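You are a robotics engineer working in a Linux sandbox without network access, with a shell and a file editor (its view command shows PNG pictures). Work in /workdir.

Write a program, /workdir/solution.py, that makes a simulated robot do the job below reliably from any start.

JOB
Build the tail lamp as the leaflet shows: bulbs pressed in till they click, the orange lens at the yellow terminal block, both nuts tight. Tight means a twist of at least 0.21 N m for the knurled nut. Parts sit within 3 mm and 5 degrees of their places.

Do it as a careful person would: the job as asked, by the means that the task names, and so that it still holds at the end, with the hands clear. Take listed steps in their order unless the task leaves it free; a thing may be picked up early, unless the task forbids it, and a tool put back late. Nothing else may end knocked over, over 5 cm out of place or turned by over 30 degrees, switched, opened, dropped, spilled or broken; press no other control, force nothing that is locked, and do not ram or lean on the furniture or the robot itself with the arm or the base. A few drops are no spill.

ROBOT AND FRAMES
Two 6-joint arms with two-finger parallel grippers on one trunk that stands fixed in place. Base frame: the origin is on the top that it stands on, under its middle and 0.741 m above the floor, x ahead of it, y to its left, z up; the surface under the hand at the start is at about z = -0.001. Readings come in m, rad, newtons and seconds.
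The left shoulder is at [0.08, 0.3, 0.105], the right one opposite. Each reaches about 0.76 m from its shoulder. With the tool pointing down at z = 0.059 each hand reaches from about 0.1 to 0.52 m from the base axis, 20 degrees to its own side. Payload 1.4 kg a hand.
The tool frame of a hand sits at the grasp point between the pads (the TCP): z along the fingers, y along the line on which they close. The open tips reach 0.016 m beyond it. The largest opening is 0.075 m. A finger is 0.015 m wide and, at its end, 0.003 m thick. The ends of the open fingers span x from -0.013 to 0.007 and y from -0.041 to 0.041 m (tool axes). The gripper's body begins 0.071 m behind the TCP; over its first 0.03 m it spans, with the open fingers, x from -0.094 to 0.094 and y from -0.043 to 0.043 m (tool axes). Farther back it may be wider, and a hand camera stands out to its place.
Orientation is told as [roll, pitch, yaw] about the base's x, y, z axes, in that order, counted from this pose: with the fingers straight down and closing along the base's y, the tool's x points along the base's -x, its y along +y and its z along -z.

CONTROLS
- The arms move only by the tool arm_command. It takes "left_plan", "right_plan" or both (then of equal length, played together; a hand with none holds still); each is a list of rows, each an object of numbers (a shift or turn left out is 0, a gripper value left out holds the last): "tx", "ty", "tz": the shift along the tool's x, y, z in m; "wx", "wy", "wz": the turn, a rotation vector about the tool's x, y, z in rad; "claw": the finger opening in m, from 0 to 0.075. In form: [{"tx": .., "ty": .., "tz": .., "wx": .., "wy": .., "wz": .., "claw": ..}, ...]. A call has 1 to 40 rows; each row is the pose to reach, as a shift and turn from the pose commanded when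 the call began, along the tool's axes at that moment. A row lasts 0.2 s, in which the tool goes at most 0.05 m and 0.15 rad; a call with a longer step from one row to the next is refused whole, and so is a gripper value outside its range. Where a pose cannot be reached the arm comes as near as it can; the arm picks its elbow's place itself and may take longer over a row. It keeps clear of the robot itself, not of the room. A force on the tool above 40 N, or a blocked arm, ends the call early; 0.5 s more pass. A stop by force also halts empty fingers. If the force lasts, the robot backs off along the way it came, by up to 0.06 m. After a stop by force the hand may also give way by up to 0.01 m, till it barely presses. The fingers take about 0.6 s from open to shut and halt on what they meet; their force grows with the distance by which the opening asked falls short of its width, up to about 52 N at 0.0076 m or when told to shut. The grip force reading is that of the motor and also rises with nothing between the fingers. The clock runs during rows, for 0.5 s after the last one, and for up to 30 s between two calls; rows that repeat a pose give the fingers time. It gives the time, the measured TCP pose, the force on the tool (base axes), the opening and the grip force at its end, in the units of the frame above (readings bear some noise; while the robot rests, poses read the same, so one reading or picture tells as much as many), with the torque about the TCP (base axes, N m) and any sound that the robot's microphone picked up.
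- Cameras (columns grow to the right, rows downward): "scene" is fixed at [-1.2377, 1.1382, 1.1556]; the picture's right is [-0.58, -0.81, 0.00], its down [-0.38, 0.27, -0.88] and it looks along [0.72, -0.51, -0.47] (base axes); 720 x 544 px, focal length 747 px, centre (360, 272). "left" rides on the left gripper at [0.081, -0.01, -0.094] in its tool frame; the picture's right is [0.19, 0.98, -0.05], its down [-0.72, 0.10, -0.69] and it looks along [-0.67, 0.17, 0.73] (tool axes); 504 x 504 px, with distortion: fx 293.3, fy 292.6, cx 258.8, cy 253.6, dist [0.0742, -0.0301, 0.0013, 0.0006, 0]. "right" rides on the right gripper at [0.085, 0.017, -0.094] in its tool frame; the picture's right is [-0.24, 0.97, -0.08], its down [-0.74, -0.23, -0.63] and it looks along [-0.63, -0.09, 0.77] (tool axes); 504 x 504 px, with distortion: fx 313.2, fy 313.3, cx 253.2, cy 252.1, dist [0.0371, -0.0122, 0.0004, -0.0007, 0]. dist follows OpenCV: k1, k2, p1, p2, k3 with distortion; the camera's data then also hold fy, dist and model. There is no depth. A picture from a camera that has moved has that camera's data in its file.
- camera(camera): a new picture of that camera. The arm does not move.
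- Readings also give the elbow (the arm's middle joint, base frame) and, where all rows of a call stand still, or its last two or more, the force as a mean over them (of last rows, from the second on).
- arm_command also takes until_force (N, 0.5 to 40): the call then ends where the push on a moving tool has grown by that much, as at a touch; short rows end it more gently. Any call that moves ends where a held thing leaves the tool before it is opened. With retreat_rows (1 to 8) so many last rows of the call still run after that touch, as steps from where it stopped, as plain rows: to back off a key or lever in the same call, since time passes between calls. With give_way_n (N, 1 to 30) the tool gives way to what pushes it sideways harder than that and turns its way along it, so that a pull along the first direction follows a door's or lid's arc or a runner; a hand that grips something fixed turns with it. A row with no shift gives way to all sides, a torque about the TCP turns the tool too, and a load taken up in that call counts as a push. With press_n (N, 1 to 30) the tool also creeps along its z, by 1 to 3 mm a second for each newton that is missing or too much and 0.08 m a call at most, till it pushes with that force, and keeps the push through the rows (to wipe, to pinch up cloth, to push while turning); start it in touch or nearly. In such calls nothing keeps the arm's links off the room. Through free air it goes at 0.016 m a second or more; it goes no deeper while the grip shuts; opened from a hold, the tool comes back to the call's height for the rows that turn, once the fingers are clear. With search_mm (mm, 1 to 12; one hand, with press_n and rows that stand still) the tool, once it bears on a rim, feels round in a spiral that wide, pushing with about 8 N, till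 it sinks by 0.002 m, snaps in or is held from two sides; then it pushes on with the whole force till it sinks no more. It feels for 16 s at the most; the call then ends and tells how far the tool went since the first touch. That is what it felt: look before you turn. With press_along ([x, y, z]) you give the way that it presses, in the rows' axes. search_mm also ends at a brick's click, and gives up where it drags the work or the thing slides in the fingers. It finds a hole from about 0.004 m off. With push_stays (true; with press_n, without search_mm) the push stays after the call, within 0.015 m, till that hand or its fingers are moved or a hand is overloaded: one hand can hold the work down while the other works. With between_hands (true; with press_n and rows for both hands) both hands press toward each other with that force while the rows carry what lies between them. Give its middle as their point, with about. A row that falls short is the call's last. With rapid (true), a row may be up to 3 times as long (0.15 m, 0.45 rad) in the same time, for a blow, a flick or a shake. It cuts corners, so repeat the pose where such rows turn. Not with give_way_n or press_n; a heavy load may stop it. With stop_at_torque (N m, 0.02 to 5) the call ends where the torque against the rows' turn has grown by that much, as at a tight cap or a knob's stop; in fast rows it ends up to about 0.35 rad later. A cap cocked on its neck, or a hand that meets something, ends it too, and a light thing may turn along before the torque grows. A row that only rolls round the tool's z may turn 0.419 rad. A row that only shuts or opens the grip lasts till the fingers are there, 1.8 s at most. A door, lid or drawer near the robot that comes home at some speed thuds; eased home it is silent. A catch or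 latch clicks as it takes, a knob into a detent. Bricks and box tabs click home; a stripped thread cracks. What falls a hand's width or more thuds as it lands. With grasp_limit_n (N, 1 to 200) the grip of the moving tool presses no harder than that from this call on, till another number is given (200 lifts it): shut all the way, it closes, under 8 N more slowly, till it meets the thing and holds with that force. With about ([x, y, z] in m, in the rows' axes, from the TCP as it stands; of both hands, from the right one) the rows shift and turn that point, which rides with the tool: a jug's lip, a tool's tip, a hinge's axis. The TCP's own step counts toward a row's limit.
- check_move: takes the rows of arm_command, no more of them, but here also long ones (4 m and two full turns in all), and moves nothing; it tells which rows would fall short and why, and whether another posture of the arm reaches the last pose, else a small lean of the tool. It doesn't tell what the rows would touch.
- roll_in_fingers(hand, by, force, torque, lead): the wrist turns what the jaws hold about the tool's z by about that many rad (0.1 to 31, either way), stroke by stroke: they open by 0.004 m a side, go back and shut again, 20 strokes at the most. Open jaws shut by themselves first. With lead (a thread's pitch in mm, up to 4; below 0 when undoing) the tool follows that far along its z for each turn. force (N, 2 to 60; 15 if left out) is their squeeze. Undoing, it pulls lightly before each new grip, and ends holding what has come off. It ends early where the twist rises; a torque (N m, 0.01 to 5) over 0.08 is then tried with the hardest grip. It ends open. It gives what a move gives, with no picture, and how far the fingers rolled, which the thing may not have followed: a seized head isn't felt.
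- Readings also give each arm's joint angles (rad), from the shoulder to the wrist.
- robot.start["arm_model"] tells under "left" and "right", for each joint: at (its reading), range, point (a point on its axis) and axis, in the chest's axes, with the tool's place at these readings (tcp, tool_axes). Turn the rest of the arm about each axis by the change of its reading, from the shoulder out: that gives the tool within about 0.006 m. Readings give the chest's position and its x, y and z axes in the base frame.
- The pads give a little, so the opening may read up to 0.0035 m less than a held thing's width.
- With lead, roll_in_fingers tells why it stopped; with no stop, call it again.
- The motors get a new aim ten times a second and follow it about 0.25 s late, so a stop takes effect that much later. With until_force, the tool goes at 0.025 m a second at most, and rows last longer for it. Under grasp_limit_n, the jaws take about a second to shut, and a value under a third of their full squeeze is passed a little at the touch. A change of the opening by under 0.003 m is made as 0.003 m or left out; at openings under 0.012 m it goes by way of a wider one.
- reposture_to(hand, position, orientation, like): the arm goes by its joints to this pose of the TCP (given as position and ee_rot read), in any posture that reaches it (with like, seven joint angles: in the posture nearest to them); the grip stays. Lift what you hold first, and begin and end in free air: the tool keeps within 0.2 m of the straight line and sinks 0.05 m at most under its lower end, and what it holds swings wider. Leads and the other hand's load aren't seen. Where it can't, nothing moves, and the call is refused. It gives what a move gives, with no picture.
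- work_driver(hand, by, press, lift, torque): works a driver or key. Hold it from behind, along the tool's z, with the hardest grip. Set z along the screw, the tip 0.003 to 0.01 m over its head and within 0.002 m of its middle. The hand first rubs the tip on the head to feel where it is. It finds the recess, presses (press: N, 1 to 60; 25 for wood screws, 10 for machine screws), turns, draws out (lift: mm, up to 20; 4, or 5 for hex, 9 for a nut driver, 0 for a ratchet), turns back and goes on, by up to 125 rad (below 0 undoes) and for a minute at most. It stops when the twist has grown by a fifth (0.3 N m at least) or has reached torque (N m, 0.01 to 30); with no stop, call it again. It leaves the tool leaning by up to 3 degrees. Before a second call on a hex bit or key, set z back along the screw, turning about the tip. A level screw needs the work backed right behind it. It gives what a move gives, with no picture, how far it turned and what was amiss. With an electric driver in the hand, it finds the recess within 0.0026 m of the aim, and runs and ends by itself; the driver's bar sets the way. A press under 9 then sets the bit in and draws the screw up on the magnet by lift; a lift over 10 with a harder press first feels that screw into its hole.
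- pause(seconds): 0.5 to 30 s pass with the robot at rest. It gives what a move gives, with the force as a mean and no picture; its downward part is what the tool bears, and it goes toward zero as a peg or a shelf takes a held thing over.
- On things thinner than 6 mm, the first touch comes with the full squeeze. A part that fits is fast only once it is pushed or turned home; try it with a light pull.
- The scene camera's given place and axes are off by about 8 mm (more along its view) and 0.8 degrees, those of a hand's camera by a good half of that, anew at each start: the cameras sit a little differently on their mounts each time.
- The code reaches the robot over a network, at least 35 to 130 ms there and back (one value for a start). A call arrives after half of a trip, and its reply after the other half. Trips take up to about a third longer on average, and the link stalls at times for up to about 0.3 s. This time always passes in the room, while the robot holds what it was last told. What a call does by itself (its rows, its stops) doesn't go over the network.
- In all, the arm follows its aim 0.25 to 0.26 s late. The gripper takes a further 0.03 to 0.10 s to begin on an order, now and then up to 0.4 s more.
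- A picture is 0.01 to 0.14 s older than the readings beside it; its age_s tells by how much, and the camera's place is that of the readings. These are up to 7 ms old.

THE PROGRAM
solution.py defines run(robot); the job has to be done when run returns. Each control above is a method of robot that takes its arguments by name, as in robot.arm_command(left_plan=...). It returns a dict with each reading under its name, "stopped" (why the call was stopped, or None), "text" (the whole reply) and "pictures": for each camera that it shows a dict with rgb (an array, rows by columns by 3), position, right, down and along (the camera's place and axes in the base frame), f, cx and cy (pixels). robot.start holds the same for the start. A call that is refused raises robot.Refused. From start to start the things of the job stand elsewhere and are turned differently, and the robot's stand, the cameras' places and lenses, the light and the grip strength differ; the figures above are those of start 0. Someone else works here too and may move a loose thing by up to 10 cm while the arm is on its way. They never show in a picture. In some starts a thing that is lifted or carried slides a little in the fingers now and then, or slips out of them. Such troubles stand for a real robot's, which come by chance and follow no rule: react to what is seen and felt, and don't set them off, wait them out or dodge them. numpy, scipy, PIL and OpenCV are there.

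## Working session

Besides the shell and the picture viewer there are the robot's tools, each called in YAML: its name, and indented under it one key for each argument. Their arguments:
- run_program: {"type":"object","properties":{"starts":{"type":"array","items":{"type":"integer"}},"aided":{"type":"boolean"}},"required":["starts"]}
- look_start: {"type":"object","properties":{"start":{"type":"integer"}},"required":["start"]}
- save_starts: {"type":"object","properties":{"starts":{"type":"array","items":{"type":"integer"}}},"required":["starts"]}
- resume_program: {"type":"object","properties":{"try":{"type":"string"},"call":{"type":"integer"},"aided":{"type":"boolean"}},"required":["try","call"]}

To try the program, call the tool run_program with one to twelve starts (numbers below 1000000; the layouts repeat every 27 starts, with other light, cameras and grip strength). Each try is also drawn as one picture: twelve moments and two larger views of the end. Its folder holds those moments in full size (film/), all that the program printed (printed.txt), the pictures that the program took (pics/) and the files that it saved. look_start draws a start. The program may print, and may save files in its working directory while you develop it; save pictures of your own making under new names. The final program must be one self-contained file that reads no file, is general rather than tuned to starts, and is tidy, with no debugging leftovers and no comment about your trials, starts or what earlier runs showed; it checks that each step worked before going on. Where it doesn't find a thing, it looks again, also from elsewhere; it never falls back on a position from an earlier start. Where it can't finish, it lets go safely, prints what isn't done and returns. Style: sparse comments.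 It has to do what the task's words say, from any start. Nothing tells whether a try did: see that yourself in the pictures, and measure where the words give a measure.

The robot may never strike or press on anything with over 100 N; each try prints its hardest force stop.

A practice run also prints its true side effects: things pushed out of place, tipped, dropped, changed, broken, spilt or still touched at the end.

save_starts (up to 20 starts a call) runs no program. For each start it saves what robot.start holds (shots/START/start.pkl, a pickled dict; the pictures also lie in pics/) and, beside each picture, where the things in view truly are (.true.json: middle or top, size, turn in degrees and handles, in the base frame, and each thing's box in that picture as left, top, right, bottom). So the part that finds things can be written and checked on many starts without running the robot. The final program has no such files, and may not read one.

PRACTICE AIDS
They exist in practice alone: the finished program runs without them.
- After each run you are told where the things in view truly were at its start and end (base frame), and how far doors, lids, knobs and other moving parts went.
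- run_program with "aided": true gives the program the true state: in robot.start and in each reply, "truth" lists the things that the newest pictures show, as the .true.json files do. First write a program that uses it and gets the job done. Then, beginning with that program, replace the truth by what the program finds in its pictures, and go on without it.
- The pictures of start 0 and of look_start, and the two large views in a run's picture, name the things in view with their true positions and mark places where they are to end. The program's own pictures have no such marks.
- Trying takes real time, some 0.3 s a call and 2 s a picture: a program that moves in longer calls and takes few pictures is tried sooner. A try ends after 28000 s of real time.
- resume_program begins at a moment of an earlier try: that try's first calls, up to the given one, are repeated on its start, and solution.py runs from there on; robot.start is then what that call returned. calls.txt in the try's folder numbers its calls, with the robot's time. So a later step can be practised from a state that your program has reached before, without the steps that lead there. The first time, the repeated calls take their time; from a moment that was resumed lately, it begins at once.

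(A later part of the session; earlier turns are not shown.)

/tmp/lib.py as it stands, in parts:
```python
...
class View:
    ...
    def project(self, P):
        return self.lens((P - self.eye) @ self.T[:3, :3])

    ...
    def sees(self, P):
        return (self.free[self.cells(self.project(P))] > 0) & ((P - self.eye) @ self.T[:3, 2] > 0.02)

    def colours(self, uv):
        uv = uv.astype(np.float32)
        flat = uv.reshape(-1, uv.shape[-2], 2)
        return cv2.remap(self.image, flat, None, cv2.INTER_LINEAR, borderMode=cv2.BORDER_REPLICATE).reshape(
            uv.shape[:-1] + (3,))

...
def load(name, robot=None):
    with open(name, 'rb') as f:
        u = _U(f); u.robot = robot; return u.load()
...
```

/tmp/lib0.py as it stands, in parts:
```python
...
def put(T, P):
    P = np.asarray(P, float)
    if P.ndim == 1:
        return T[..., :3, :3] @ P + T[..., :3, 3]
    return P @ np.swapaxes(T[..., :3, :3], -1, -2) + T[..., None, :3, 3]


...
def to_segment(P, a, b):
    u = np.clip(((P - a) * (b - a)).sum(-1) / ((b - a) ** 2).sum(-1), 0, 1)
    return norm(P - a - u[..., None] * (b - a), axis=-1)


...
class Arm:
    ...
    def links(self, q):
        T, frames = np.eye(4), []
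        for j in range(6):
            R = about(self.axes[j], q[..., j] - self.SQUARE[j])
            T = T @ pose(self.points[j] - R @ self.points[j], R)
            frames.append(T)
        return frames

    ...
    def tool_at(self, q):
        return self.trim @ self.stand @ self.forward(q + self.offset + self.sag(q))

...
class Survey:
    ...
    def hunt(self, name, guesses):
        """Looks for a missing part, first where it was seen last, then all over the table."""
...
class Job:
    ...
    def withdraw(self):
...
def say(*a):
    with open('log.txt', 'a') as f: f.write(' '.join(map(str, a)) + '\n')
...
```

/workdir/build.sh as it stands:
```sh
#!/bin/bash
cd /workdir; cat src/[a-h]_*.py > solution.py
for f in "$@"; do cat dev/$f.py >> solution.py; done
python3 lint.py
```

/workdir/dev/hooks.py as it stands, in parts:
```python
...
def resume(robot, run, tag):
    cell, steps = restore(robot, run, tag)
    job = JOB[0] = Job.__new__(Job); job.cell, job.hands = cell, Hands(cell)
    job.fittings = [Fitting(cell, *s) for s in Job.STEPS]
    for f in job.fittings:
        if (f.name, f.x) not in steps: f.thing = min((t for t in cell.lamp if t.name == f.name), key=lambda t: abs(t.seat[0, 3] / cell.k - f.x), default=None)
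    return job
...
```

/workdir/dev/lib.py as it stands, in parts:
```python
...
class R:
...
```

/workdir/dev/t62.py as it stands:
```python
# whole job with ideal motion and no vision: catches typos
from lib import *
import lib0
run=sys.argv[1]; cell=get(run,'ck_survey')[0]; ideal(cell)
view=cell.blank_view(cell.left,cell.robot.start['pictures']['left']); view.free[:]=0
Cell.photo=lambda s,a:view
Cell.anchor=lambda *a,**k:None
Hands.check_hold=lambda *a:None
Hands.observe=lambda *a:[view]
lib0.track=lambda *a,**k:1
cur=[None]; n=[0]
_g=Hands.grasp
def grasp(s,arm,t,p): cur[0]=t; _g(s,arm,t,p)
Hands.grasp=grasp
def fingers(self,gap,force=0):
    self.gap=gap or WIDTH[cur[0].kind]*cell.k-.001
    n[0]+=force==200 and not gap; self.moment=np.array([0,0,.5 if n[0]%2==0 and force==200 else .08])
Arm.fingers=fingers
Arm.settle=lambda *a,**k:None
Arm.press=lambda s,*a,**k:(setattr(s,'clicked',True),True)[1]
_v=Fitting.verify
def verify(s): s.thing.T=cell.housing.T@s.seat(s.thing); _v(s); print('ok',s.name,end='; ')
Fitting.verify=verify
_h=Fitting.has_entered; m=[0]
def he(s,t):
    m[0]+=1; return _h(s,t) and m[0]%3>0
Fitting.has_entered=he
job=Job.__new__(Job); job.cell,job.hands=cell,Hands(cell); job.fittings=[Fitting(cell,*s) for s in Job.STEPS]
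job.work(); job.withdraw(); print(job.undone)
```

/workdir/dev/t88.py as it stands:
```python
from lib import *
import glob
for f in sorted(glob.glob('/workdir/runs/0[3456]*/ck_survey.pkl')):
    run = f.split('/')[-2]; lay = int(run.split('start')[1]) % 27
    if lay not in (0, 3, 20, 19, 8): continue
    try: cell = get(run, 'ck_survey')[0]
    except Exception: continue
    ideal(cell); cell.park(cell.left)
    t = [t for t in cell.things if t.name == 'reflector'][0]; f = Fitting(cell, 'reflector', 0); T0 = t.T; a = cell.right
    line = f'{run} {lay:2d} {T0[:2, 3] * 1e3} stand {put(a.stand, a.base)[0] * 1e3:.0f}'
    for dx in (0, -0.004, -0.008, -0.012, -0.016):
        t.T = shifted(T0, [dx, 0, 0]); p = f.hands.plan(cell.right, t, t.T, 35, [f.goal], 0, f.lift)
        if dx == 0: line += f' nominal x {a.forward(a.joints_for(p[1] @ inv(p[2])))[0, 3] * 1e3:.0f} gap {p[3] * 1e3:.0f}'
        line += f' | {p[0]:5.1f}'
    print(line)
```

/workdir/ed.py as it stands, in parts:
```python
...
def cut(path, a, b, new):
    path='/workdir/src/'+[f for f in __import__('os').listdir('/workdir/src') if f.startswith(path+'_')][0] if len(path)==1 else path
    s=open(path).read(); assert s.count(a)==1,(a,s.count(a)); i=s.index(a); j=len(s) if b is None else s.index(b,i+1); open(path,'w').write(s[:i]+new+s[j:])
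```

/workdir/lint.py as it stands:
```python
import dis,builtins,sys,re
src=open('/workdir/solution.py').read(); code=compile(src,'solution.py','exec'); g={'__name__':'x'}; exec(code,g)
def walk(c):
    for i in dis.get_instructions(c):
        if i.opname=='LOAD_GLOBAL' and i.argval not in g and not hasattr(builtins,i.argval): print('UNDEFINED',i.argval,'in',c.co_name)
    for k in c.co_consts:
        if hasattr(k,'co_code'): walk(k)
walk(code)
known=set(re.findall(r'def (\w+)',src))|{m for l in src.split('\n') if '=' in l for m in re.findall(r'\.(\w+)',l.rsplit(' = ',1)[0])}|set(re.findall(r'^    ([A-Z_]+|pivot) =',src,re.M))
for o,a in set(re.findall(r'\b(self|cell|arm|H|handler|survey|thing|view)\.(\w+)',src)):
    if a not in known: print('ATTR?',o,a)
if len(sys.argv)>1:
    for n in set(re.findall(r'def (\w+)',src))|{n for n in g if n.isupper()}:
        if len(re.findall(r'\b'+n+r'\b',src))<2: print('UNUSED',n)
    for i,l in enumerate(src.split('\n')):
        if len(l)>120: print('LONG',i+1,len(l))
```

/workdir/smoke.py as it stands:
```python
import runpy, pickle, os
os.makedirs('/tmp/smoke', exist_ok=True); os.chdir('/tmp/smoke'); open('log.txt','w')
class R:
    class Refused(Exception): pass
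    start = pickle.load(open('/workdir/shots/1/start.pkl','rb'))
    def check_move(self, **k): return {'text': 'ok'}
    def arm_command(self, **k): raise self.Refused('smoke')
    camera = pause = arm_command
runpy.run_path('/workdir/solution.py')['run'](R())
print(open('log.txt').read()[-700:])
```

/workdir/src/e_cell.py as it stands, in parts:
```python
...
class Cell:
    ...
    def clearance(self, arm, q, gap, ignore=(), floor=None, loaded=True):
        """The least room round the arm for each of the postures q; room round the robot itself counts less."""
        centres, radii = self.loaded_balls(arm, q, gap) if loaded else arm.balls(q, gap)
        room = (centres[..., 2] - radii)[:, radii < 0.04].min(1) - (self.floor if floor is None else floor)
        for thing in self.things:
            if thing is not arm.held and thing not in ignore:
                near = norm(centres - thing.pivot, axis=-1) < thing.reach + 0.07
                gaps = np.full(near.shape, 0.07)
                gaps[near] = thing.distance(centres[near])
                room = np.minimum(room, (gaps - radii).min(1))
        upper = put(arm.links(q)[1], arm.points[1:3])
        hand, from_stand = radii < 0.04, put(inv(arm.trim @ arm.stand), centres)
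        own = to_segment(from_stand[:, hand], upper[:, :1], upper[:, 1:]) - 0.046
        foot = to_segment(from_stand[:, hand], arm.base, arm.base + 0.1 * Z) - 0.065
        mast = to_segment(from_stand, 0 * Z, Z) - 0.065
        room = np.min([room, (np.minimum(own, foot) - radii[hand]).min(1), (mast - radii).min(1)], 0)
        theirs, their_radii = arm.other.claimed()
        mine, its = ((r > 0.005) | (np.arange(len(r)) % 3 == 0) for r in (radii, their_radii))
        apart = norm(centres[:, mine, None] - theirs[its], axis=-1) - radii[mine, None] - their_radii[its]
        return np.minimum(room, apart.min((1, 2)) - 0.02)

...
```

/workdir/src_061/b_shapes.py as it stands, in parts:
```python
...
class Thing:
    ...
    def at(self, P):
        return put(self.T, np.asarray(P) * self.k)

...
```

```bash
cd /workdir; cat > e2.py <<'EOF'
from ed import *
cut('e', '''        upper = put(arm.links(q)[1], arm.points[1:3])
''', '''        room = np.min([room, (np.minimum(own''', '''        frames, hand = arm.links(q), radii < 0.04
        upper = put(frames[1], arm.points[1:3])
        as_read = put(frames[5] @ arm.home @ inv(arm.tool_at(q)), centres[:, hand])
        own = to_segment(as_read, upper[:, :1], upper[:, 1:]) - 0.046
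        foot = to_segment(as_read, arm.base, arm.base + 0.1 * Z) - 0.065
        mast = to_segment(centres, 0 * Z, Z) - 0.065
''')
EOF
python3 e2.py; rm e2.py; sed -n 50,72p src/e_cell.py; cd dev; sed -i "s/^    ideal(cell); cell.park(cell.left)/    if not [t for t in cell.things if t.name == 'reflector']: continue\n&/" t88.py; OMP_NUM_THREADS=1 python3 t88.py; awk '/^622 GRASP/,/^786 STEP/' ../runs/064_start246/log.txt | grep observe | sed -E 's/ sup .* grip/ grip/' | cut -c1-140
```

```text
        return np.concatenate([centres, put(arm.tool_at(q), held)], -2), np.r_[radii, load[:, 3] + sway]

    def clearance(self, arm, q, gap, ignore=(), floor=None, loaded=True):
        """The least room round the arm for each of the postures q; room round the robot itself counts less."""
        centres, radii = self.loaded_balls(arm, q, gap) if loaded else arm.balls(q, gap)
        room = (centres[..., 2] - radii)[:, radii < 0.04].min(1) - (self.floor if floor is None else floor)
        for thing in self.things:
            if thing is not arm.held and thing not in ignore:
                near = norm(centres - thing.pivot, axis=-1) < thing.reach + 0.07
                gaps = np.full(near.shape, 0.07)
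                gaps[near] = thing.distance(centres[near])
                room = np.minimum(room, (gaps - radii).min(1))
        frames, hand = arm.links(q), radii < 0.04
        upper = put(frames[1], arm.points[1:3])
        as_read = put(frames[5] @ arm.home @ inv(arm.tool_at(q)), centres[:, hand])
        own = to_segment(as_read, upper[:, :1], upper[:, 1:]) - 0.046
        foot = to_segment(as_read, arm.base, arm.base + 0.1 * Z) - 0.065
        mast = to_segment(centres, 0 * Z, Z) - 0.065
        room = np.min([room, (np.minimum(own, foot) - radii[hand]).min(1), (mast - radii).min(1)], 0)
        theirs, their_radii = arm.other.claimed()
        mine, its = ((r > 0.005) | (np.arange(len(r)) % 3 == 0) for r in (radii, their_radii))
        apart = norm(centres[:, mine, None] - theirs[its], axis=-1) - radii[mine, None] - their_radii[its]
        return np.minimum(room, apart.min((1, 2)) - 0.02)
038_start165  3 [ 194.51 -258.39] stand 64 nominal x 201 gap 71 |   4.1 |   4.4 |   5.1 |   6.0 |   8.6
038_start170  8 [ 208.63 -314.  ] stand 50 nominal x 203 gap 70 |   4.2 |   4.2 |   4.3 |   4.5 |   4.8
039_start181 19 [ 205.29 -317.79] stand 62 nominal x 206 gap 70 |   4.0 |   4.1 |   4.2 |   4.5 |   5.1
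045_start189  0 [ 190.33 -305.09] stand 68 nominal x 203 gap 74 |   3.9 |   4.3 |   5.3 |   8.0 |   inf
053_start219  3 [ 193.8  -257.12] stand 65 nominal x 201 gap 71 |   4.1 |   4.4 |   4.8 |   5.5 |   7.6
053_start224  8 [ 206.15 -312.  ] stand 50 nominal x 202 gap 70 |   4.1 |   4.2 |   4.3 |   4.5 |   5.0
054_start235 19 [ 205.3  -317.63] stand 61 nominal x 206 gap 70 |   4.1 |   4.2 |   4.3 |   4.5 |   5.0
055_start243  0 [ 189.44 -306.14] stand 67 nominal x 203 gap 74 |   4.0 |   4.1 |   4.6 |   6.0 |  10.1
055_start263 20 [ 198.37 -298.75] stand 61 nominal x 198 gap 75 |   4.6 |   5.0 |   6.1 |   8.4 |  14.6
062_start246  3 [ 194.85 -257.87] stand 65 nominal x 201 gap 71 |   4.1 |   4.3 |   4.8 |   5.5 |   7.3
062_start251  8 [ 207.41 -313.32] stand 50 nominal x 202 gap 70 |   4.1 |   4.1 |   4.3 |   4.5 |   5.1
645 observe red lens [ 0.89 -0.78 66.67] ax [-0.08  0.58] yaw 22.94 grip [ 0.38 -0.26 28.19] [0.37 5.33 0.89] H [210.54 179.64]
650 observe red lens [-0.06 -1.59 32.43] ax [-0.39 -0.48] yaw 23.30 grip [-0.15 -0.13 28.78] [-0.1   4.9   0.63] H [210.59 179.71]
654 observe red lens [-0.42 -1.34 48.67] ax [0.51 0.16] yaw 22.80 grip [ 0.37 -0.17 28.24] [-0.07  5.39  0.67] H [210.62 179.65]
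659 observe red lens [-0.33  2.04 32.34] ax [ 0.23 -1.26] yaw 22.77 grip [-0.07  0.31 28.76] [-0.99  5.06  0.9 ] H [210.63 179.64]
663 observe red lens [-0.04 -1.22 49.74] ax [-0.07  0.32] yaw 22.40 grip [ 0.14 -0.07 28.44] [-0.4   5.02  0.9 ] H [210.64 179.63]
668 observe red lens [ 0.35 -0.03 32.36] ax [ 0.07 -0.25] yaw 22.51 grip [-0.03  0.19 28.8 ] [-0.68  5.34  0.92] H [210.64 179.66]
672 observe red lens [-0.19 -0.87 49.34] ax [-0.35  0.22] yaw 22.42 grip [ 0.28 -0.16 28.27] [-0.13  5.18  0.93] H [210.66 179.66]
677 observe red lens [ 0.41  1.13 32.19] ax [ 0.31 -0.3 ] yaw 20.77 grip [-0.1   0.15 28.89] [-0.5   5.23  2.7 ] H [210.65 179.66]
681 observe red lens [-0.69 -0.8  48.97] ax [-0.05  0.16] yaw 21.11 grip [ 0.13 -0.08 28.52] [-0.33  5.22  2.38] H [210.69 179.64]
686 observe red lens [ 0.26 -0.21 32.09] ax [ 0.   -0.11] yaw 22.29 grip [-0.24  0.11 28.91] [-0.52  5.09  1.58] H [210.62 179.69]
690 observe red lens [ 0.68  0.35 48.89] ax [0.25 0.15] yaw 22.23 grip [ 0.16 -0.01 28.48] [-0.45  5.33  1.61] H [210.65 179.66]
695 observe red lens [-0.6  -0.67 32.47] ax [ 0.2  -0.22] yaw 21.82 grip [ 0.02  0.12 28.74] [-0.62  5.5   1.63] H [210.7  179.68]
699 observe red lens [-0.38  0.41 49.11] ax [0.03 0.12] yaw 21.88 grip [ 0.42 -0.06 28.26] [-0.42  5.67  1.67] H [210.65 179.65]
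704 observe red lens [-0.29  0.6  32.49] ax [ 0.09 -0.14] yaw 22.05 grip [ 0.18  0.18 28.62] [-0.63  5.69  1.68] H [210.67 179.68]
708 observe red lens [-1.4  -1.   47.95] ax [-0.15  0.46] yaw 21.96 grip [ 0.4  -0.11 28.31] [-0.18  5.68  1.69] H [210.7  179.71]
713 observe red lens [-0.57 -0.52 32.65] ax [-0.17  0.57] yaw 22.32 grip [ 0.26 -0.19 28.44] [0.18 5.74 1.45] H [210.63 179.7 ]
717 observe red lens [ 0.9  -0.35 48.13] ax [ 0.02 -0.21] yaw 22.47 grip [ 0.31 -0.13 28.38] [-0.24  5.71  1.51] H [210.71 179.66]
722 observe red lens [ 0.76 -0.49 26.89] ax [ 0.33 -0.47] yaw 22.40 grip [ 0.3   0.08 28.46] [-0.66  5.73  1.56] H [210.68 179.66]
756 observe white lens [55.04  1.6  66.39] ax [-0.04 -0.99] yaw 19.93 grip [ 1.76  0.2  29.79] [-0.89  5.72  1.46] H [210.45 179.77]
761 observe white lens [53.99 -0.79 32.94] ax [4.92 2.04] yaw 19.88 grip [ 4.58 -0.22 27.36] [-0.26 11.59  1.46] H [210.54 179.84]
765 observe white lens [55.16 -1.85 48.12] ax [1.69 0.87] yaw 19.79 grip [ 5.22 -0.31 27.11] [-0.14 13.21  1.39] H [210.51 179.81]
770 observe white lens [57.59 -1.05 32.56] ax [-6.38 -2.81] yaw 18.44 grip [ 2.63 -0.11 27.5 ] [-0.44  5.75  2.47] H [210.65 179.78]
774 observe white lens [55.52 -0.93 48.77] ax [0.94 1.01] yaw 18.55 grip [ 3.16 -0.33 27.45] [0.01 7.01 2.41] H [210.6  179.87]
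779 observe white lens [56.24 -0.07 29.3 ] ax [-0.23 -0.29] yaw 18.51 grip [ 2.96 -0.27 27.45] [-0.29  6.71  2.38] H [210.71 179.81]
```

```bash
cd /workdir; cat > dev/r_h.py <<'EOF'


def run(robot):
    job = resume(robot, '062', 'survey')
    for name in ('nut', 'orange lens'):
        try: say('RESULT', Survey(job.cell).hunt(name, []))
        except Exception: say('EXC', traceback.format_exc()[-600:])
    job.withdraw()
EOF
./build.sh dbg hooks r_h
```

```text
(no output)
```

resume_program:
  try: "062_start246"
  call: 123

```text
start 246: the program ran to its end; ended at 462 s after 237 calls; force stops 0; side effects: none; picture: runs/065_start246/film.png
truly, at the start (base frame, m): lamp housing middle [0.206, 0.182, 0.028], turned -90.0 degrees; reflector plate middle [0.201, -0.254, 0.014], turned -90.0 degrees; cork gasket middle [0.285, -0.254, 0.015], turned 90.0 degrees; lamp bezel middle [0.365, -0.254, 0.013], turned 90.0 degrees; orange lens middle [0.323, 0.121, 0.015], turned 26.0 degrees; red lens middle [0.402, 0.272, 0.015], turned -96.0 degrees; white lens middle [0.33, 0.197, 0.015], turned -55.0 degrees; push-in bulb middle [0.309, 0.36, 0.011], turned 83.0 degrees; push-in bulb middle [0.393, 0.322, 0.011], turned 6.0 degrees; knurled nut middle [0.401, 0.381, 0.009], turned -54.0 degrees; lamp board middle [0.278, 0.251, 0.002], turned -90.0 degrees; plate board middle [0.278, -0.254, 0.003], turned -90.0 degrees; tail lamp leaflet middle [0.567, 0.04, 0.126], turned -88.0 degrees
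truly, at the end (base frame, m): lamp housing middle [0.206, 0.182, 0.028], turned -90.0 degrees; reflector plate middle [0.201, -0.254, 0.014], turned -90.0 degrees; cork gasket middle [0.285, -0.254, 0.015], turned 90.0 degrees; lamp bezel middle [0.365, -0.254, 0.013], turned 90.0 degrees; orange lens middle [0.323, 0.121, 0.015], turned 26.0 degrees; red lens middle [0.402, 0.272, 0.015], turned -96.0 degrees; white lens middle [0.33, 0.197, 0.015], turned -55.0 degrees; push-in bulb middle [0.393, 0.322, 0.011], turned 6.0 degrees; plate board middle [0.278, -0.254, 0.003], turned -90.0 degrees; lamp board middle [0.278, 0.251, 0.002], turned -90.0 degrees; tail lamp leaflet middle [0.567, 0.04, 0.126], turned -88.0 degrees
```

```bash
cd /workdir; cut -c1-200 runs/065_start246/log.txt
```

```text
132 SEARCH nut [] [0.53 0.29 0.11] cpu 2
140 SEARCH nut [] [0.44 0.33 0.31] cpu 3
148 SEARCH nut [] [0.21 0.2  0.19] cpu 4
156 SEARCH nut [] [0.53 0.43 0.35] cpu 5
164 SEARCH nut [] [0.41 0.32 0.18] cpu 6
172 SEARCH nut [] [0.32 0.3  0.2 ] cpu 7
180 SEARCH nut [] [0.2  0.17 0.16] cpu 8
188 SEARCH nut [] [0.43 0.19 0.18] cpu 9
196 SEARCH nut [] [0.41 0.33 0.28] cpu 10
204 SEARCH nut [] [0.41 0.4  0.33] cpu 11
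215 SEARCH nut [] [0.46 0.42 0.19] cpu 12
223 SEARCH nut [] [0.39 0.3  0.21] cpu 14
231 SEARCH nut [] [0.43 0.22 0.21] cpu 16
239 SEARCH nut [] [0.19 0.16 0.16] cpu 17
RESULT []
250 SEARCH orange lens [] [0.19 0.17 0.15] cpu 19
258 SEARCH orange lens [] [0.28 0.25 0.21] cpu 22
266 SEARCH orange lens [] [0.06 0.01] cpu 23
274 SEARCH orange lens [] [0.12 0.07 0.04] cpu 25
282 SEARCH orange lens [] [0.05 0.01] cpu 26
290 SEARCH orange lens [] [0.05 0.04 0.01] cpu 26
298 SEARCH orange lens [] [] cpu 27
306 SEARCH orange lens [] [0.25 0.23 0.21] cpu 28
314 SEARCH orange lens [] [0.27 0.22 0.19] cpu 29
322 SEARCH orange lens [] [0.32 0.27 0.26] cpu 29
333 SEARCH orange lens [] [0.06 0.05 0.04] cpu 31
341 SEARCH orange lens [] [0.14 0.13 0.11] cpu 32
350 SEARCH orange lens [] [0.3  0.24 0.2 ] cpu 34
358 SEARCH orange lens [] [0.21] cpu 35
RESULT []
```

```bash
cd /workdir/dev; grep -n "leaflet" ../src/b_shapes.py; cat > t89.py <<'EOF'
from lib import *
import glob
ims = []
u, v = np.meshgrid(np.arange(-210, 210, 1.4), np.arange(300, 0, -1.4)); L = np.c_[u.ravel(), v.ravel(), 0 * u.ravel()]
for f in sorted(glob.glob('/tmp/sur/*.pkl')):
    cell, views = load(f, R()); P = cell.leaflet.at(L)
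    views = sorted(views, key=lambda w: w.sees(P[::50]).mean()); im = np.zeros(u.shape + (3,), np.uint8)
    for w in views[-4:]:
        m = w.sees(P).reshape(u.shape); im[m] = w.colours(w.project(P).reshape(u.shape + (2,)))[m][:, ::-1]
    cv2.putText(im, f[-7:-4], (3, 14), 0, .5, (0, 0, 255), 1); ims.append(((im.sum(2) > 0).mean(), im))
ims = [i for _, i in sorted(ims, key=lambda e: -e[0])[:20]]
cv2.imwrite('/workdir/v/leaf.jpg', np.vstack([np.hstack(ims[i:i + 5]) for i in range(0, 20, 5)]))
EOF
OMP_NUM_THREADS=1 python3 t89.py && ls -la ../v/leaf.jpg
```

```text
163:    'leaflet': [Slab(a, b, -3, 0, at=(0, y), rims=(1,), step=20)
174:                    'leaflet': (0, 380), 'reflector': (2, 132), 'gasket': (3, 132), 'bezel': (2, 132),
-rw-r--r-- 1 agent agent 372150 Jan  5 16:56 ../v/leaf.jpg
```

View /workdir/v/leaf.jpg

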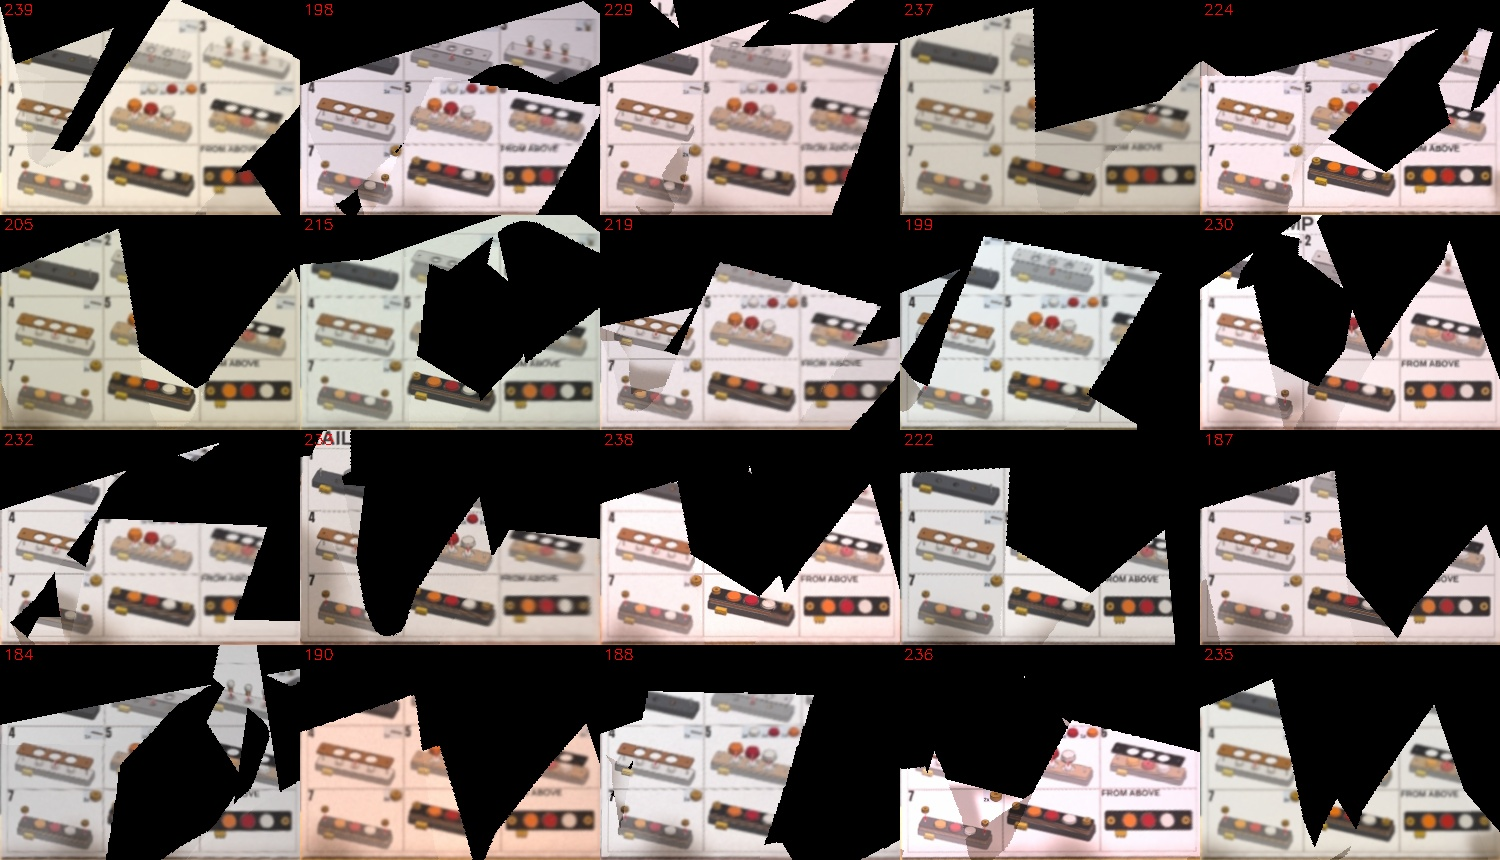

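```bash
cd /workdir; rm -rf src_066; cp -r src src_066; ./build.sh dbg hooks r_p5; export OMP_NUM_THREADS=1; python3 smoke.py 2>&1 | tail -3; cd dev; timeout 500 python3 t62.py 039_start179 2>&1 | tail -3; df -h /workdir | tail -1
```

```text
6 PRINT Not fitted: reflector, bulb, bulb, bulb, gasket, orange lens, red lens, white lens, bezel, nut, nut.
cpu 0 rss 121

ok reflector; ok bulb; ok bulb; ok bulb; ok gasket; ok orange lens; ok red lens; ok white lens; ok bezel; ok nut; ok nut; []
/dev/vda        252G   25G   57G  31% /
```

run_program:
  starts: [270,290,292,294,256,254,259,253]

```text
start 270: the program ran to its end; ended at 1388 s after 914 calls; force stops 0; side effects: none; picture: runs/066_start270/film.png
truly, at the start (base frame, m): lamp housing middle [0.231, 0.126, 0.036], turned -94.0 degrees; reflector plate middle [0.201, -0.305, 0.018], turned -94.0 degrees; cork gasket middle [0.28, -0.315, 0.019], turned 88.0 degrees; lamp bezel middle [0.356, -0.3, 0.017], turned 86.0 degrees; orange lens middle [0.421, 0.2, 0.022], turned 96.0 degrees; white lens middle [0.358, 0.045, 0.022], turned 167.0 degrees; push-in bulb middle [0.263, 0.311, 0.026], turned -37.0 degrees; push-in bulb middle [0.32, 0.307, 0.026], turned -68.0 degrees; push-in bulb middle [0.424, 0.324, 0.018], turned 144.0 degrees; knurled nut middle [0.298, 0.392, 0.016], turned 63.0 degrees; knurled nut middle [0.426, 0.388, 0.016], turned 52.0 degrees; lamp board middle [0.311, 0.193, 0.008], turned -94.0 degrees; plate board middle [0.274, -0.311, 0.008], turned -94.0 degrees; tail lamp leaflet middle [0.594, 0.015, 0.132], turned -94.0 degrees; bench seat middle [0.267, 0.284, -0.217], turned -94.0 degrees; engine hood middle [0.228, 0.356, -0.219], turned -94.0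 degrees
truly, at the end (base frame, m): lamp housing middle [0.231, 0.127, 0.036], turned -94.0 degrees; reflector plate middle [0.238, 0.127, 0.034], turned -94.0 degrees; cork gasket middle [0.239, 0.127, 0.039], turned -94.0 degrees; lamp bezel middle [0.239, 0.126, 0.046], turned 86.0 degrees; orange lens middle [0.243, 0.184, 0.051], turned 82.0 degrees; red lens middle [0.239, 0.126, 0.051], turned -144.0 degrees; white lens middle [0.235, 0.068, 0.051], turned 145.0 degrees; knurled nut middle [0.23, 0.011, 0.059], turned -134.0 degrees; plate board middle [0.274, -0.311, 0.008], turned -94.0 degrees; lamp board middle [0.311, 0.193, 0.008], turned -94.0 degrees; pickup cab middle [0.227, -0.245, -0.207], turned -94.0 degrees; engine hood middle [0.228, 0.356, -0.219], turned -94.0 degrees; tail lamp leaflet middle [0.594, 0.015, 0.132], turned -94.0 degrees; load bed middle [0.219, -0.354, -0.217], turned -94.0 degrees; cab roof middle [0.188, -0.137, -0.231], turned -94.0 degrees; bench seat middle [0.267, 0.284, -0.217], turned -94.0 degrees

start 290: the program ran to its end; ended at 1351 s after 895 calls; force stops 0; side effects: none; picture: runs/066_start290/film.png
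truly, at the start (base frame, m): lamp housing middle [0.242, 0.134, 0.037], turned -96.0 degrees; reflector plate middle [0.199, -0.296, 0.019], turned -96.0 degrees; cork gasket middle [0.281, -0.304, 0.02], turned 84.0 degrees; lamp bezel middle [0.363, -0.312, 0.018], turned 84.0 degrees; orange lens middle [0.342, -0.002, 0.022], turned 134.0 degrees; red lens middle [0.387, 0.115, 0.022], turned -165.0 degrees; white lens middle [0.379, 0.242, 0.022], turned -64.0 degrees; push-in bulb middle [0.313, 0.315, 0.027], turned 104.0 degrees; push-in bulb middle [0.437, 0.342, 0.018], turned -97.0 degrees; knurled nut middle [0.293, 0.356, 0.016], turned -95.0 degrees; knurled nut middle [0.356, 0.38, 0.016], turned 112.0 degrees; lamp board middle [0.325, 0.199, 0.008], turned -96.0 degrees; plate board middle [0.276, -0.303, 0.008], turned -96.0 degrees; tail lamp leaflet middle [0.596, 0.011, 0.132], turned -93.0 degrees
truly, at the end (base frame, m): lamp housing middle [0.242, 0.134, 0.037], turned -96.0 degrees; reflector plate middle [0.251, 0.133, 0.035], turned -96.0 degrees; cork gasket middle [0.25, 0.132, 0.04], turned 84.0 degrees; lamp bezel middle [0.251, 0.133, 0.047], turned 84.0 degrees; red lens middle [0.25, 0.132, 0.052], turned 146.0 degrees; white lens middle [0.244, 0.074, 0.052], turned -131.0 degrees; knurled nut middle [0.239, 0.016, 0.06], turned 47.0 degrees; plate board middle [0.276, -0.303, 0.008], turned -96.0 degrees; lamp board middle [0.325, 0.199, 0.008], turned -96.0 degrees; tail lamp leaflet middle [0.596, 0.011, 0.132], turned -93.0 degrees

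start 292: the program ran to its end; ended at 1365 s after 877 calls; force stops 0; side effects: none; picture: runs/066_start292/film.png
truly, at the start (base frame, m): lamp housing middle [0.234, 0.137, 0.035], turned -90.0 degrees; reflector plate middle [0.23, -0.296, 0.018], turned -90.0 degrees; cork gasket middle [0.313, -0.294, 0.019], turned 94.0 degrees; lamp bezel middle [0.397, -0.287, 0.017], turned 88.0 degrees; orange lens middle [0.353, 0.126, 0.021], turned 54.0 degrees; white lens middle [0.374, 0.226, 0.021], turned -80.0 degrees; push-in bulb middle [0.253, 0.323, 0.025], turned -8.0 degrees; push-in bulb middle [0.311, 0.301, 0.025], turned 14.0 degrees; push-in bulb middle [0.396, 0.353, 0.016], turned -148.0 degrees; knurled nut middle [0.203, 0.392, 0.015], turned 33.0 degrees; knurled nut middle [0.378, 0.4, 0.015], turned -161.0 degrees; plate board middle [0.309, -0.296, 0.007], turned -90.0 degrees; lamp board middle [0.31, 0.209, 0.007], turned -90.0 degrees; tail lamp leaflet middle [0.594, -0.017, 0.131], turned -89.0 degrees
truly, at the end (base frame, m): lamp housing middle [0.234, 0.137, 0.035], turned -90.0 degrees; reflector plate middle [0.242, 0.137, 0.033], turned -90.0 degrees; cork gasket middle [0.243, 0.137, 0.038], turned -90.0 degrees; lamp bezel middle [0.242, 0.136, 0.045], turned 90.0 degrees; orange lens middle [0.243, 0.194, 0.05], turned 46.0 degrees; red lens middle [0.242, 0.137, 0.05], turned 165.0 degrees; white lens middle [0.243, 0.079, 0.05], turned -138.0 degrees; knurled nut middle [0.243, 0.252, 0.058], turned -37.0 degrees; knurled nut middle [0.242, 0.021, 0.058], turned -161.0 degrees; plate board middle [0.309, -0.296, 0.007], turned -90.0 degrees; lamp board middle [0.31, 0.209, 0.007], turned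 -90.0 degrees; tail lamp leaflet middle [0.594, -0.017, 0.131], turned -89.0 degrees

start 294: the program ran to its end; ended at 1354 s after 876 calls; force stops 0; side effects: none; picture: runs/066_start294/film.png
truly, at the start (base frame, m): lamp housing middle [0.247, 0.165, 0.033], turned -84.0 degrees; reflector plate middle [0.3, -0.265, 0.018], turned -84.0 degrees; cork gasket middle [0.373, -0.258, 0.019], turned 96.0 degrees; lamp bezel middle [0.461, -0.244, 0.017], turned 96.0 degrees; orange lens middle [0.377, 0.176, 0.02], turned 7.0 degrees; red lens middle [0.42, 0.298, 0.02], turned 166.0 degrees; white lens middle [0.386, 0.091, 0.02], turned 125.0 degrees; push-in bulb middle [0.333, 0.308, 0.016], turned -97.0 degrees; push-in bulb middle [0.377, 0.406, 0.016], turned -78.0 degrees; knurled nut middle [0.316, 0.44, 0.013], turned 47.0 degrees; plate board middle [0.37, -0.257, 0.007], turned -84.0 degrees; lamp board middle [0.313, 0.245, 0.006], turned -84.0 degrees; tail lamp leaflet middle [0.635, 0.026, 0.13], turned -84.0 degrees
truly, at the end (base frame, m): lamp housing middle [0.247, 0.165, 0.033], turned -84.0 degrees; reflector plate middle [0.256, 0.166, 0.032], turned -84.0 degrees; cork gasket middle [0.255, 0.166, 0.037], turned -84.0 degrees; lamp bezel middle [0.255, 0.166, 0.044], turned 96.0 degrees; orange lens middle [0.248, 0.223, 0.048], turned -1.0 degrees; red lens middle [0.255, 0.166, 0.048], turned 109.0 degrees; white lens middle [0.262, 0.109, 0.048], turned 88.0 degrees; knurled nut middle [0.243, 0.28, 0.056], turned 57.0 degrees; knurled nut middle [0.268, 0.053, 0.056], turned -62.0 degrees; plate board middle [0.37, -0.257, 0.007], turned -84.0 degrees; lamp board middle [0.313, 0.245, 0.006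], turned -84.0 degrees; tail lamp leaflet middle [0.635, 0.026, 0.13], turned -84.0 degrees

start 256: the program ran to its end; ended at 1281 s after 829 calls; force stops 0; side effects: none; picture: runs/066_start256/film.png
truly, at the start (base frame, m): lamp housing middle [0.255, 0.155, 0.03], turned -87.0 degrees; reflector plate middle [0.283, -0.275, 0.012], turned -87.0 degrees; cork gasket middle [0.362, -0.27, 0.013], turned 93.0 degrees; lamp bezel middle [0.44, -0.266, 0.011], turned 91.0 degrees; orange lens middle [0.343, 0.187, 0.016], turned 5.0 degrees; white lens middle [0.43, 0.241, 0.016], turned -173.0 degrees; push-in bulb middle [0.299, 0.328, 0.011], turned -71.0 degrees; push-in bulb middle [0.321, 0.394, 0.011], turned -71.0 degrees; push-in bulb middle [0.362, 0.307, 0.011], turned 15.0 degrees; knurled nut middle [0.242, 0.425, 0.009], turned -170.0 degrees; knurled nut middle [0.42, 0.42, 0.009], turned -134.0 degrees; plate board middle [0.357, -0.271, 0.001], turned -87.0 degrees; lamp board middle [0.329, 0.234, 0.001], turned -87.0 degrees; tail lamp leaflet middle [0.632, 0.05, 0.125], turned -87.0 degrees
truly, at the end (base frame, m): lamp housing middle [0.255, 0.155, 0.03], turned -87.0 degrees; reflector plate middle [0.264, 0.155, 0.028], turned -87.0 degrees; cork gasket middle [0.263, 0.156, 0.034], turned 93.0 degrees; lamp bezel middle [0.264, 0.155, 0.041], turned 93.0 degrees; orange lens middle [0.26, 0.215, 0.045], turned 0.0 degrees; red lens middle [0.263, 0.156, 0.045], turned -167.0 degrees; white lens middle [0.266, 0.096, 0.045], turned 141.0 degrees; knurled nut middle [0.257, 0.275, 0.054], turned -12.0 degrees; knurled nut middle [0.27, 0.036, 0.054], turned 71.0 degrees; plate board middle [0.357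, -0.271, 0.001], turned -87.0 degrees; lamp board middle [0.329, 0.234, 0.001], turned -87.0 degrees; tail lamp leaflet middle [0.632, 0.05, 0.125], turned -87.0 degrees

start 254: the program ran to its end; ended at 1510 s after 1018 calls; force stops 0; side effects: none; picture: runs/066_start254/film.png
truly, at the start (base frame, m): lamp housing middle [0.245, 0.147, 0.037], turned -91.0 degrees; reflector plate middle [0.24, -0.283, 0.019], turned -91.0 degrees; cork gasket middle [0.319, -0.286, 0.02], turned 89.0 degrees; lamp bezel middle [0.4, -0.286, 0.018], turned 89.0 degrees; orange lens middle [0.45, 0.263, 0.022], turned -64.0 degrees; white lens middle [0.385, 0.136, 0.022], turned -15.0 degrees; push-in bulb middle [0.281, 0.377, 0.018], turned -20.0 degrees; push-in bulb middle [0.307, 0.315, 0.018], turned -29.0 degrees; push-in bulb middle [0.414, 0.343, 0.018], turned 106.0 degrees; knurled nut middle [0.224, 0.404, 0.016], turned 90.0 degrees; knurled nut middle [0.33, 0.394, 0.016], turned -97.0 degrees; plate board middle [0.315, -0.285, 0.008], turned -91.0 degrees; lamp board middle [0.324, 0.22, 0.008], turned -91.0 degrees; order board middle [0.38, 0.324, -0.147], turned -91.0 degrees; tape board middle [0.347, -0.364, -0.147], turned -94.0 degrees; tail lamp leaflet middle [0.61, -0.019, 0.131], turned -90.0 degrees
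truly, at the end (base frame, m): lamp housing middle [0.245, 0.147, 0.037], turned -91.0 degrees; reflector plate middle [0.253, 0.146, 0.035], turned -91.0 degrees; cork gasket middle [0.253, 0.146, 0.04], turned 89.0 degrees; lamp bezel middle [0.254, 0.147, 0.048], turned 89.0 degrees; orange lens middle [0.255, 0.207, 0.052], turned -78.0 degrees; red lens middle [0.254, 0.147, 0.052], turned -81.0 degrees; white lens middle [0.252, 0.087, 0.052], turned -59.0 degrees; knurled nut middle [0.252, 0.027, 0.06], turned 177.0 degrees; knurled nut middle [0.256, 0.266, 0.06], turned 124.0 degrees; plate board middle [0.315, -0.285, 0.008], turned -91.0 degrees; tape board middle [0.347, -0.364, -0.147], turned -94.0 degrees; lamp board middle [0.325, 0.22, 0.008], turned -91.0 degrees; pickup cab middle [0.268, -0.254, -0.209], turned -90.0 degrees; order board middle [0.38, 0.324, -0.147], turned -91.0 degrees; engine hood middle [0.223, 0.351, -0.22], turned -90.0 degrees; load bed middle [0.268, -0.365, -0.216], turned -90.0 degrees

start 259: the program ran to its end; ended at 1371 s after 903 calls; force stops 0; side effects: none; picture: runs/066_start259/film.png
truly, at the start (base frame, m): lamp housing middle [0.224, 0.198, 0.028], turned -84.0 degrees; reflector plate middle [0.262, -0.24, 0.016], turned -84.0 degrees; cork gasket middle [0.343, -0.23, 0.017], turned 95.0 degrees; lamp bezel middle [0.442, -0.222, 0.018], turned 87.0 degrees; orange lens middle [0.355, 0.306, 0.016], turned 138.0 degrees; red lens middle [0.337, 0.104, 0.016], turned 4.0 degrees; white lens middle [0.339, 0.228, 0.016], turned 34.0 degrees; knurled nut middle [0.364, 0.499, 0.002], turned -72.0 degrees; plate board middle [0.341, -0.231, 0.005], turned -84.0 degrees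; lamp board middle [0.285, 0.271, 0.003], turned -84.0 degrees; tail lamp leaflet middle [0.596, 0.092, 0.128], turned -85.0 degrees
truly, at the end (base frame, m): lamp housing middle [0.224, 0.198, 0.028], turned -84.0 degrees; reflector plate middle [0.232, 0.199, 0.027], turned -84.0 degrees; cork gasket middle [0.232, 0.199, 0.032], turned 96.0 degrees; lamp bezel middle [0.231, 0.199, 0.038], turned 96.0 degrees; orange lens middle [0.226, 0.252, 0.042], turned 147.0 degrees; red lens middle [0.232, 0.199, 0.042], turned -34.0 degrees; white lens middle [0.238, 0.147, 0.042], turned -21.0 degrees; knurled nut middle [0.22, 0.304, 0.049], turned 89.0 degrees; knurled nut middle [0.243, 0.094, 0.049], turned 115.0 degrees; plate board middle [0.341, -0.231, 0.005], turned -84.0 degrees; lamp board middle [0.285, 0.271, 0.003], turned -84.0 degrees; tail lamp leaflet middle [0.596, 0.092, 0.128], turned -85.0 degrees

start 253: the program ran to its end; ended at 1597 s after 1076 calls; force stops 0; side effects: none; picture: runs/066_start253/film.png
truly, at the start (base frame, m): lamp housing middle [0.236, 0.144, 0.026], turned -93.0 degrees; reflector plate middle [0.209, -0.296, 0.014], turned -93.0 degrees; cork gasket middle [0.284, -0.3, 0.015], turned 87.0 degrees; lamp bezel middle [0.371, -0.299, 0.013], turned 91.0 degrees; orange lens middle [0.367, 0.056, 0.014], turned 74.0 degrees; red lens middle [0.444, 0.265, 0.011], turned 5.0 degrees; white lens middle [0.361, 0.165, 0.014], turned 157.0 degrees; push-in bulb middle [0.262, 0.309, 0.018], turned 98.0 degrees; push-in bulb middle [0.326, 0.275, 0.01], turned 80.0 degrees; push-in bulb middle [0.451, 0.351, 0.003], turned 3.0 degrees; knurled nut middle [0.325, 0.377, 0.008], turned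 63.0 degrees; knurled nut middle [0.388, 0.381, 0.008], turned -50.0 degrees; plate board middle [0.28, -0.299, 0.003], turned -93.0 degrees; lamp board middle [0.307, 0.205, 0.001], turned -93.0 degrees; tail lamp leaflet middle [0.584, -0.054, 0.126], turned -94.0 degrees
truly, at the end (base frame, m): lamp housing middle [0.236, 0.144, 0.026], turned -93.0 degrees; reflector plate middle [0.243, 0.143, 0.025], turned -93.0 degrees; cork gasket middle [0.243, 0.143, 0.03], turned 87.0 degrees; lamp bezel middle [0.243, 0.143, 0.036], turned -93.0 degrees; orange lens middle [0.246, 0.195, 0.04], turned 87.0 degrees; red lens middle [0.244, 0.142, 0.04], turned -53.0 degrees; white lens middle [0.24, 0.091, 0.04], turned 137.0 degrees; knurled nut middle [0.25, 0.247, 0.047], turned 175.0 degrees; knurled nut middle [0.237, 0.04, 0.047], turned 152.0 degrees; plate board middle [0.28, -0.299, 0.003], turned -93.0 degrees; lamp board middle [0.307, 0.205, 0.001], turned -93.0 degrees; tail lamp leaflet middle [0.584, -0.054, 0.126], turned -94.0 degrees
```

```bash
cd /workdir; for s in 270 290 292 294 256 254 259 253; do echo == $s $(grep PRINT runs/066_start$s/log.txt | sed 's/PRINT//' | tr '\n' ' '); echo "   clicks $(grep -c "snap" runs/066_start$s/log.txt) thuds $(grep -c thud runs/066_start$s/log.txt) torque $(grep 'TURN.*True' runs/066_start$s/log.txt | awk '{print $(NF-1), $NF, "|"}' | tr '\n' ' ') bulbs $(grep 'VERIFY bulb' runs/066_start$s/log.txt | sed -E 's/.* ([0-9.]+) *\] ax.*/\1/' | tr '\n' ' ')"; done
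```

```text
== 270 914 The tail lamp is built.
   clicks 3 thuds 0 torque 41 41 | 48 38 |  bulbs 14.24 13.87 13.94 
== 290 435 Setback: the red lens has slipped. 895 The tail lamp is built.
   clicks 3 thuds 0 torque 40 45 | 44 48 |  bulbs 14.2 14.19 14.2 
== 292 312 Setback: the bulb has slipped. 877 The tail lamp is built.
   clicks 3 thuds 0 torque 46 53 | 46 64 |  bulbs 14.54 13.34 13.76 
== 294 876 The tail lamp is built.
   clicks 3 thuds 0 torque 37 59 | 46 51 |  bulbs 13.87 14.07 13.93 
== 256 829 The tail lamp is built.
   clicks 3 thuds 0 torque 45 54 | 37 51 |  bulbs 13.93 13.88 14.13 
== 254 679 Setback: the nut has slipped from the fingers. 900 Setback: the nut is no longer where it was seen. 1018 The tail lamp is built.
   clicks 2 thuds 0 torque 37 49 | 43 65 |  bulbs 13.98 14.01 14.27 
== 259 903 The tail lamp is built.
   clicks 3 thuds 0 torque 42 49 | 32 49 |  bulbs 14.08 14.06 13.86 
== 253 418 Setback: the bulb could not be pressed home. 674 Setback: the red lens is no longer in its seat. 712 Setback: the white lens is no longer where it was seen. 1076 The tail lamp is built.
   clicks 3 thuds 0 torque 33 46 | 41 53 |  bulbs 14.22 14.23 13.61 
```

```bash
cd /workdir; awk '/STEP white lens/{f=1} f' runs/066_start253/log.txt | grep -v -E 'CHECKP|settle' | head -26 | sed -E 's/ sup .* grip/ grip/' | cut -c1-150; grep -E "heard|STEP bulb|VERIFY bulb" runs/066_start254/log.txt | cut -c1-110; ls runs/066_start253/o06[5-9]*
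```

```text
635 STEP white lens 56.0 cpu 83
638 GRASP left white lens [357.69 168.33  13.9 ] [-0.02  0.01  1.  ] cost 1.9 tilt -5.0 gap 54
  track grasp white lens 0.75 credit 0.75 [ 0.    0.35 -0.18  6.86  8.84  0.05]
665 observe white lens [53.43 -1.2  67.13] ax [0.67 0.22] yaw 142.76 grip [ 1.89  0.53 28.36] [-0.01  5.17  0.09] H [240.06 146.06]
670 observe white lens [53.54 -3.34 34.84] ax [ 1.29 -0.38] yaw 142.30 grip [ 1.85  0.52 27.56] [-0.5   4.02  0.64] H [240.21 146.11]
674 observe white lens [56.29 -0.2  47.7 ] ax [ 0.01 -0.2 ] yaw 141.94 grip [ 1.88  0.58 27.7 ] [-0.44  4.17  0.76] H [240.   146.18]
674 PRINT Setback: the red lens is no longer in its seat.
688 STEP red lens 0.0 cpu 87
698 SEARCH red lens [array([240.83, 144.83,  38.86])] [0.75 0.75 0.75] cpu 89
  track verify red lens 0.82 credit 0.82 [ 0.02 -0.12 -0.03  4.55 -1.83 -0.03]
700 VERIFY red lens 0.82 [ 0.75  0.33 28.49] ax [ 0.27 -0.09] yaw 27.85
700 STEP white lens 56.0 cpu 89
708 SEARCH white lens [array([338.96, 189.75,  14.48])] [0.7  0.69 0.51] cpu 91
708 GRASP left white lens [338.96 189.75  14.48] [-0.02  0.01  1.  ] cost 1.9 tilt 0.0 gap 54
  track grasp white lens 0.16 credit 0.15 [ 10.82   0.49  -0.42  -0.35 -13.8    3.3 ]
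712 PRINT Setback: the white lens is no longer where it was seen.
715 STEP white lens 56.0 cpu 91
723 SEARCH white lens [array([335.98, 264.79,  14.51])] [0.71 0.26 0.19] cpu 93
723 GRASP left white lens [335.98 264.79  14.51] [-0.01  0.    1.  ] cost 2.2 tilt 5.0 gap 54
  track grasp white lens 0.83 credit 0.83 [0.58 0.08 0.68 6.85 1.81 0.19]
749 observe white lens [56.25 -2.57 65.36] ax [0.11 0.17] yaw 152.26 grip [-0.74  0.59 29.16] [-0.55 -5.07 -1.61] H [240.26 145.91]
754 observe white lens [57.16 -2.32 33.16] ax [-3.9   4.55] yaw 152.04 grip [ 0.24  1.31 29.18] [-2.83  0.29 -1.53] H [240.32 145.97]
758 observe white lens [54.86  0.73 48.85] ax [-0.34  0.12] yaw 150.29 grip [ 0.07  1.52 29.45] [-3.03  0.47 -0.12] H [240.18 146.08]
763 observe white lens [53.15  0.45 33.06] ax [ 5.76 -3.3 ] yaw 149.63 grip [-1.94  1.3  29.  ] [-2.94 -6.57  0.87] H [240.23 146.04]
767 observe white lens [55.11  0.72 49.1 ] ax [ 3.8  -3.35] yaw 149.73 grip [-3.61  1.12 28.91] [ -1.89 -11.35   0.96] H [240.21 146.05]
772 observe white lens [56.87 -0.21 28.62] ax [-0.03 -0.37] yaw 149.54 grip [-3.67  0.91 29.01] [ -1.33 -11.79   1.02] H [240.25 146.24]
155 STEP bulb -56.0 cpu 36
212 arm_command {'heard': 'snap'}
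218 VERIFY bulb 0.68 [-56.09  -0.28  13.98] ax [0.02 0.05] yaw 72.66
218 STEP bulb 0.0 cpu 39
273 arm_command {'heard': 'snap'}
279 VERIFY bulb 0.77 [ 0.78 -0.4  14.01] ax [-1.71  0.93] yaw 51.76
279 STEP bulb 56.0 cpu 43
377 VERIFY bulb 0.76 [57.18 -0.84 14.27] ax [-2.76  1.82] yaw 60.42
runs/066_start253/o0665_obs_white_lens.jpg
runs/066_start253/o0670_obs_white_lens.jpg
runs/066_start253/o0674_obs_white_lens.jpg
runs/066_start253/o0698_hunt_red_lens.jpg
```

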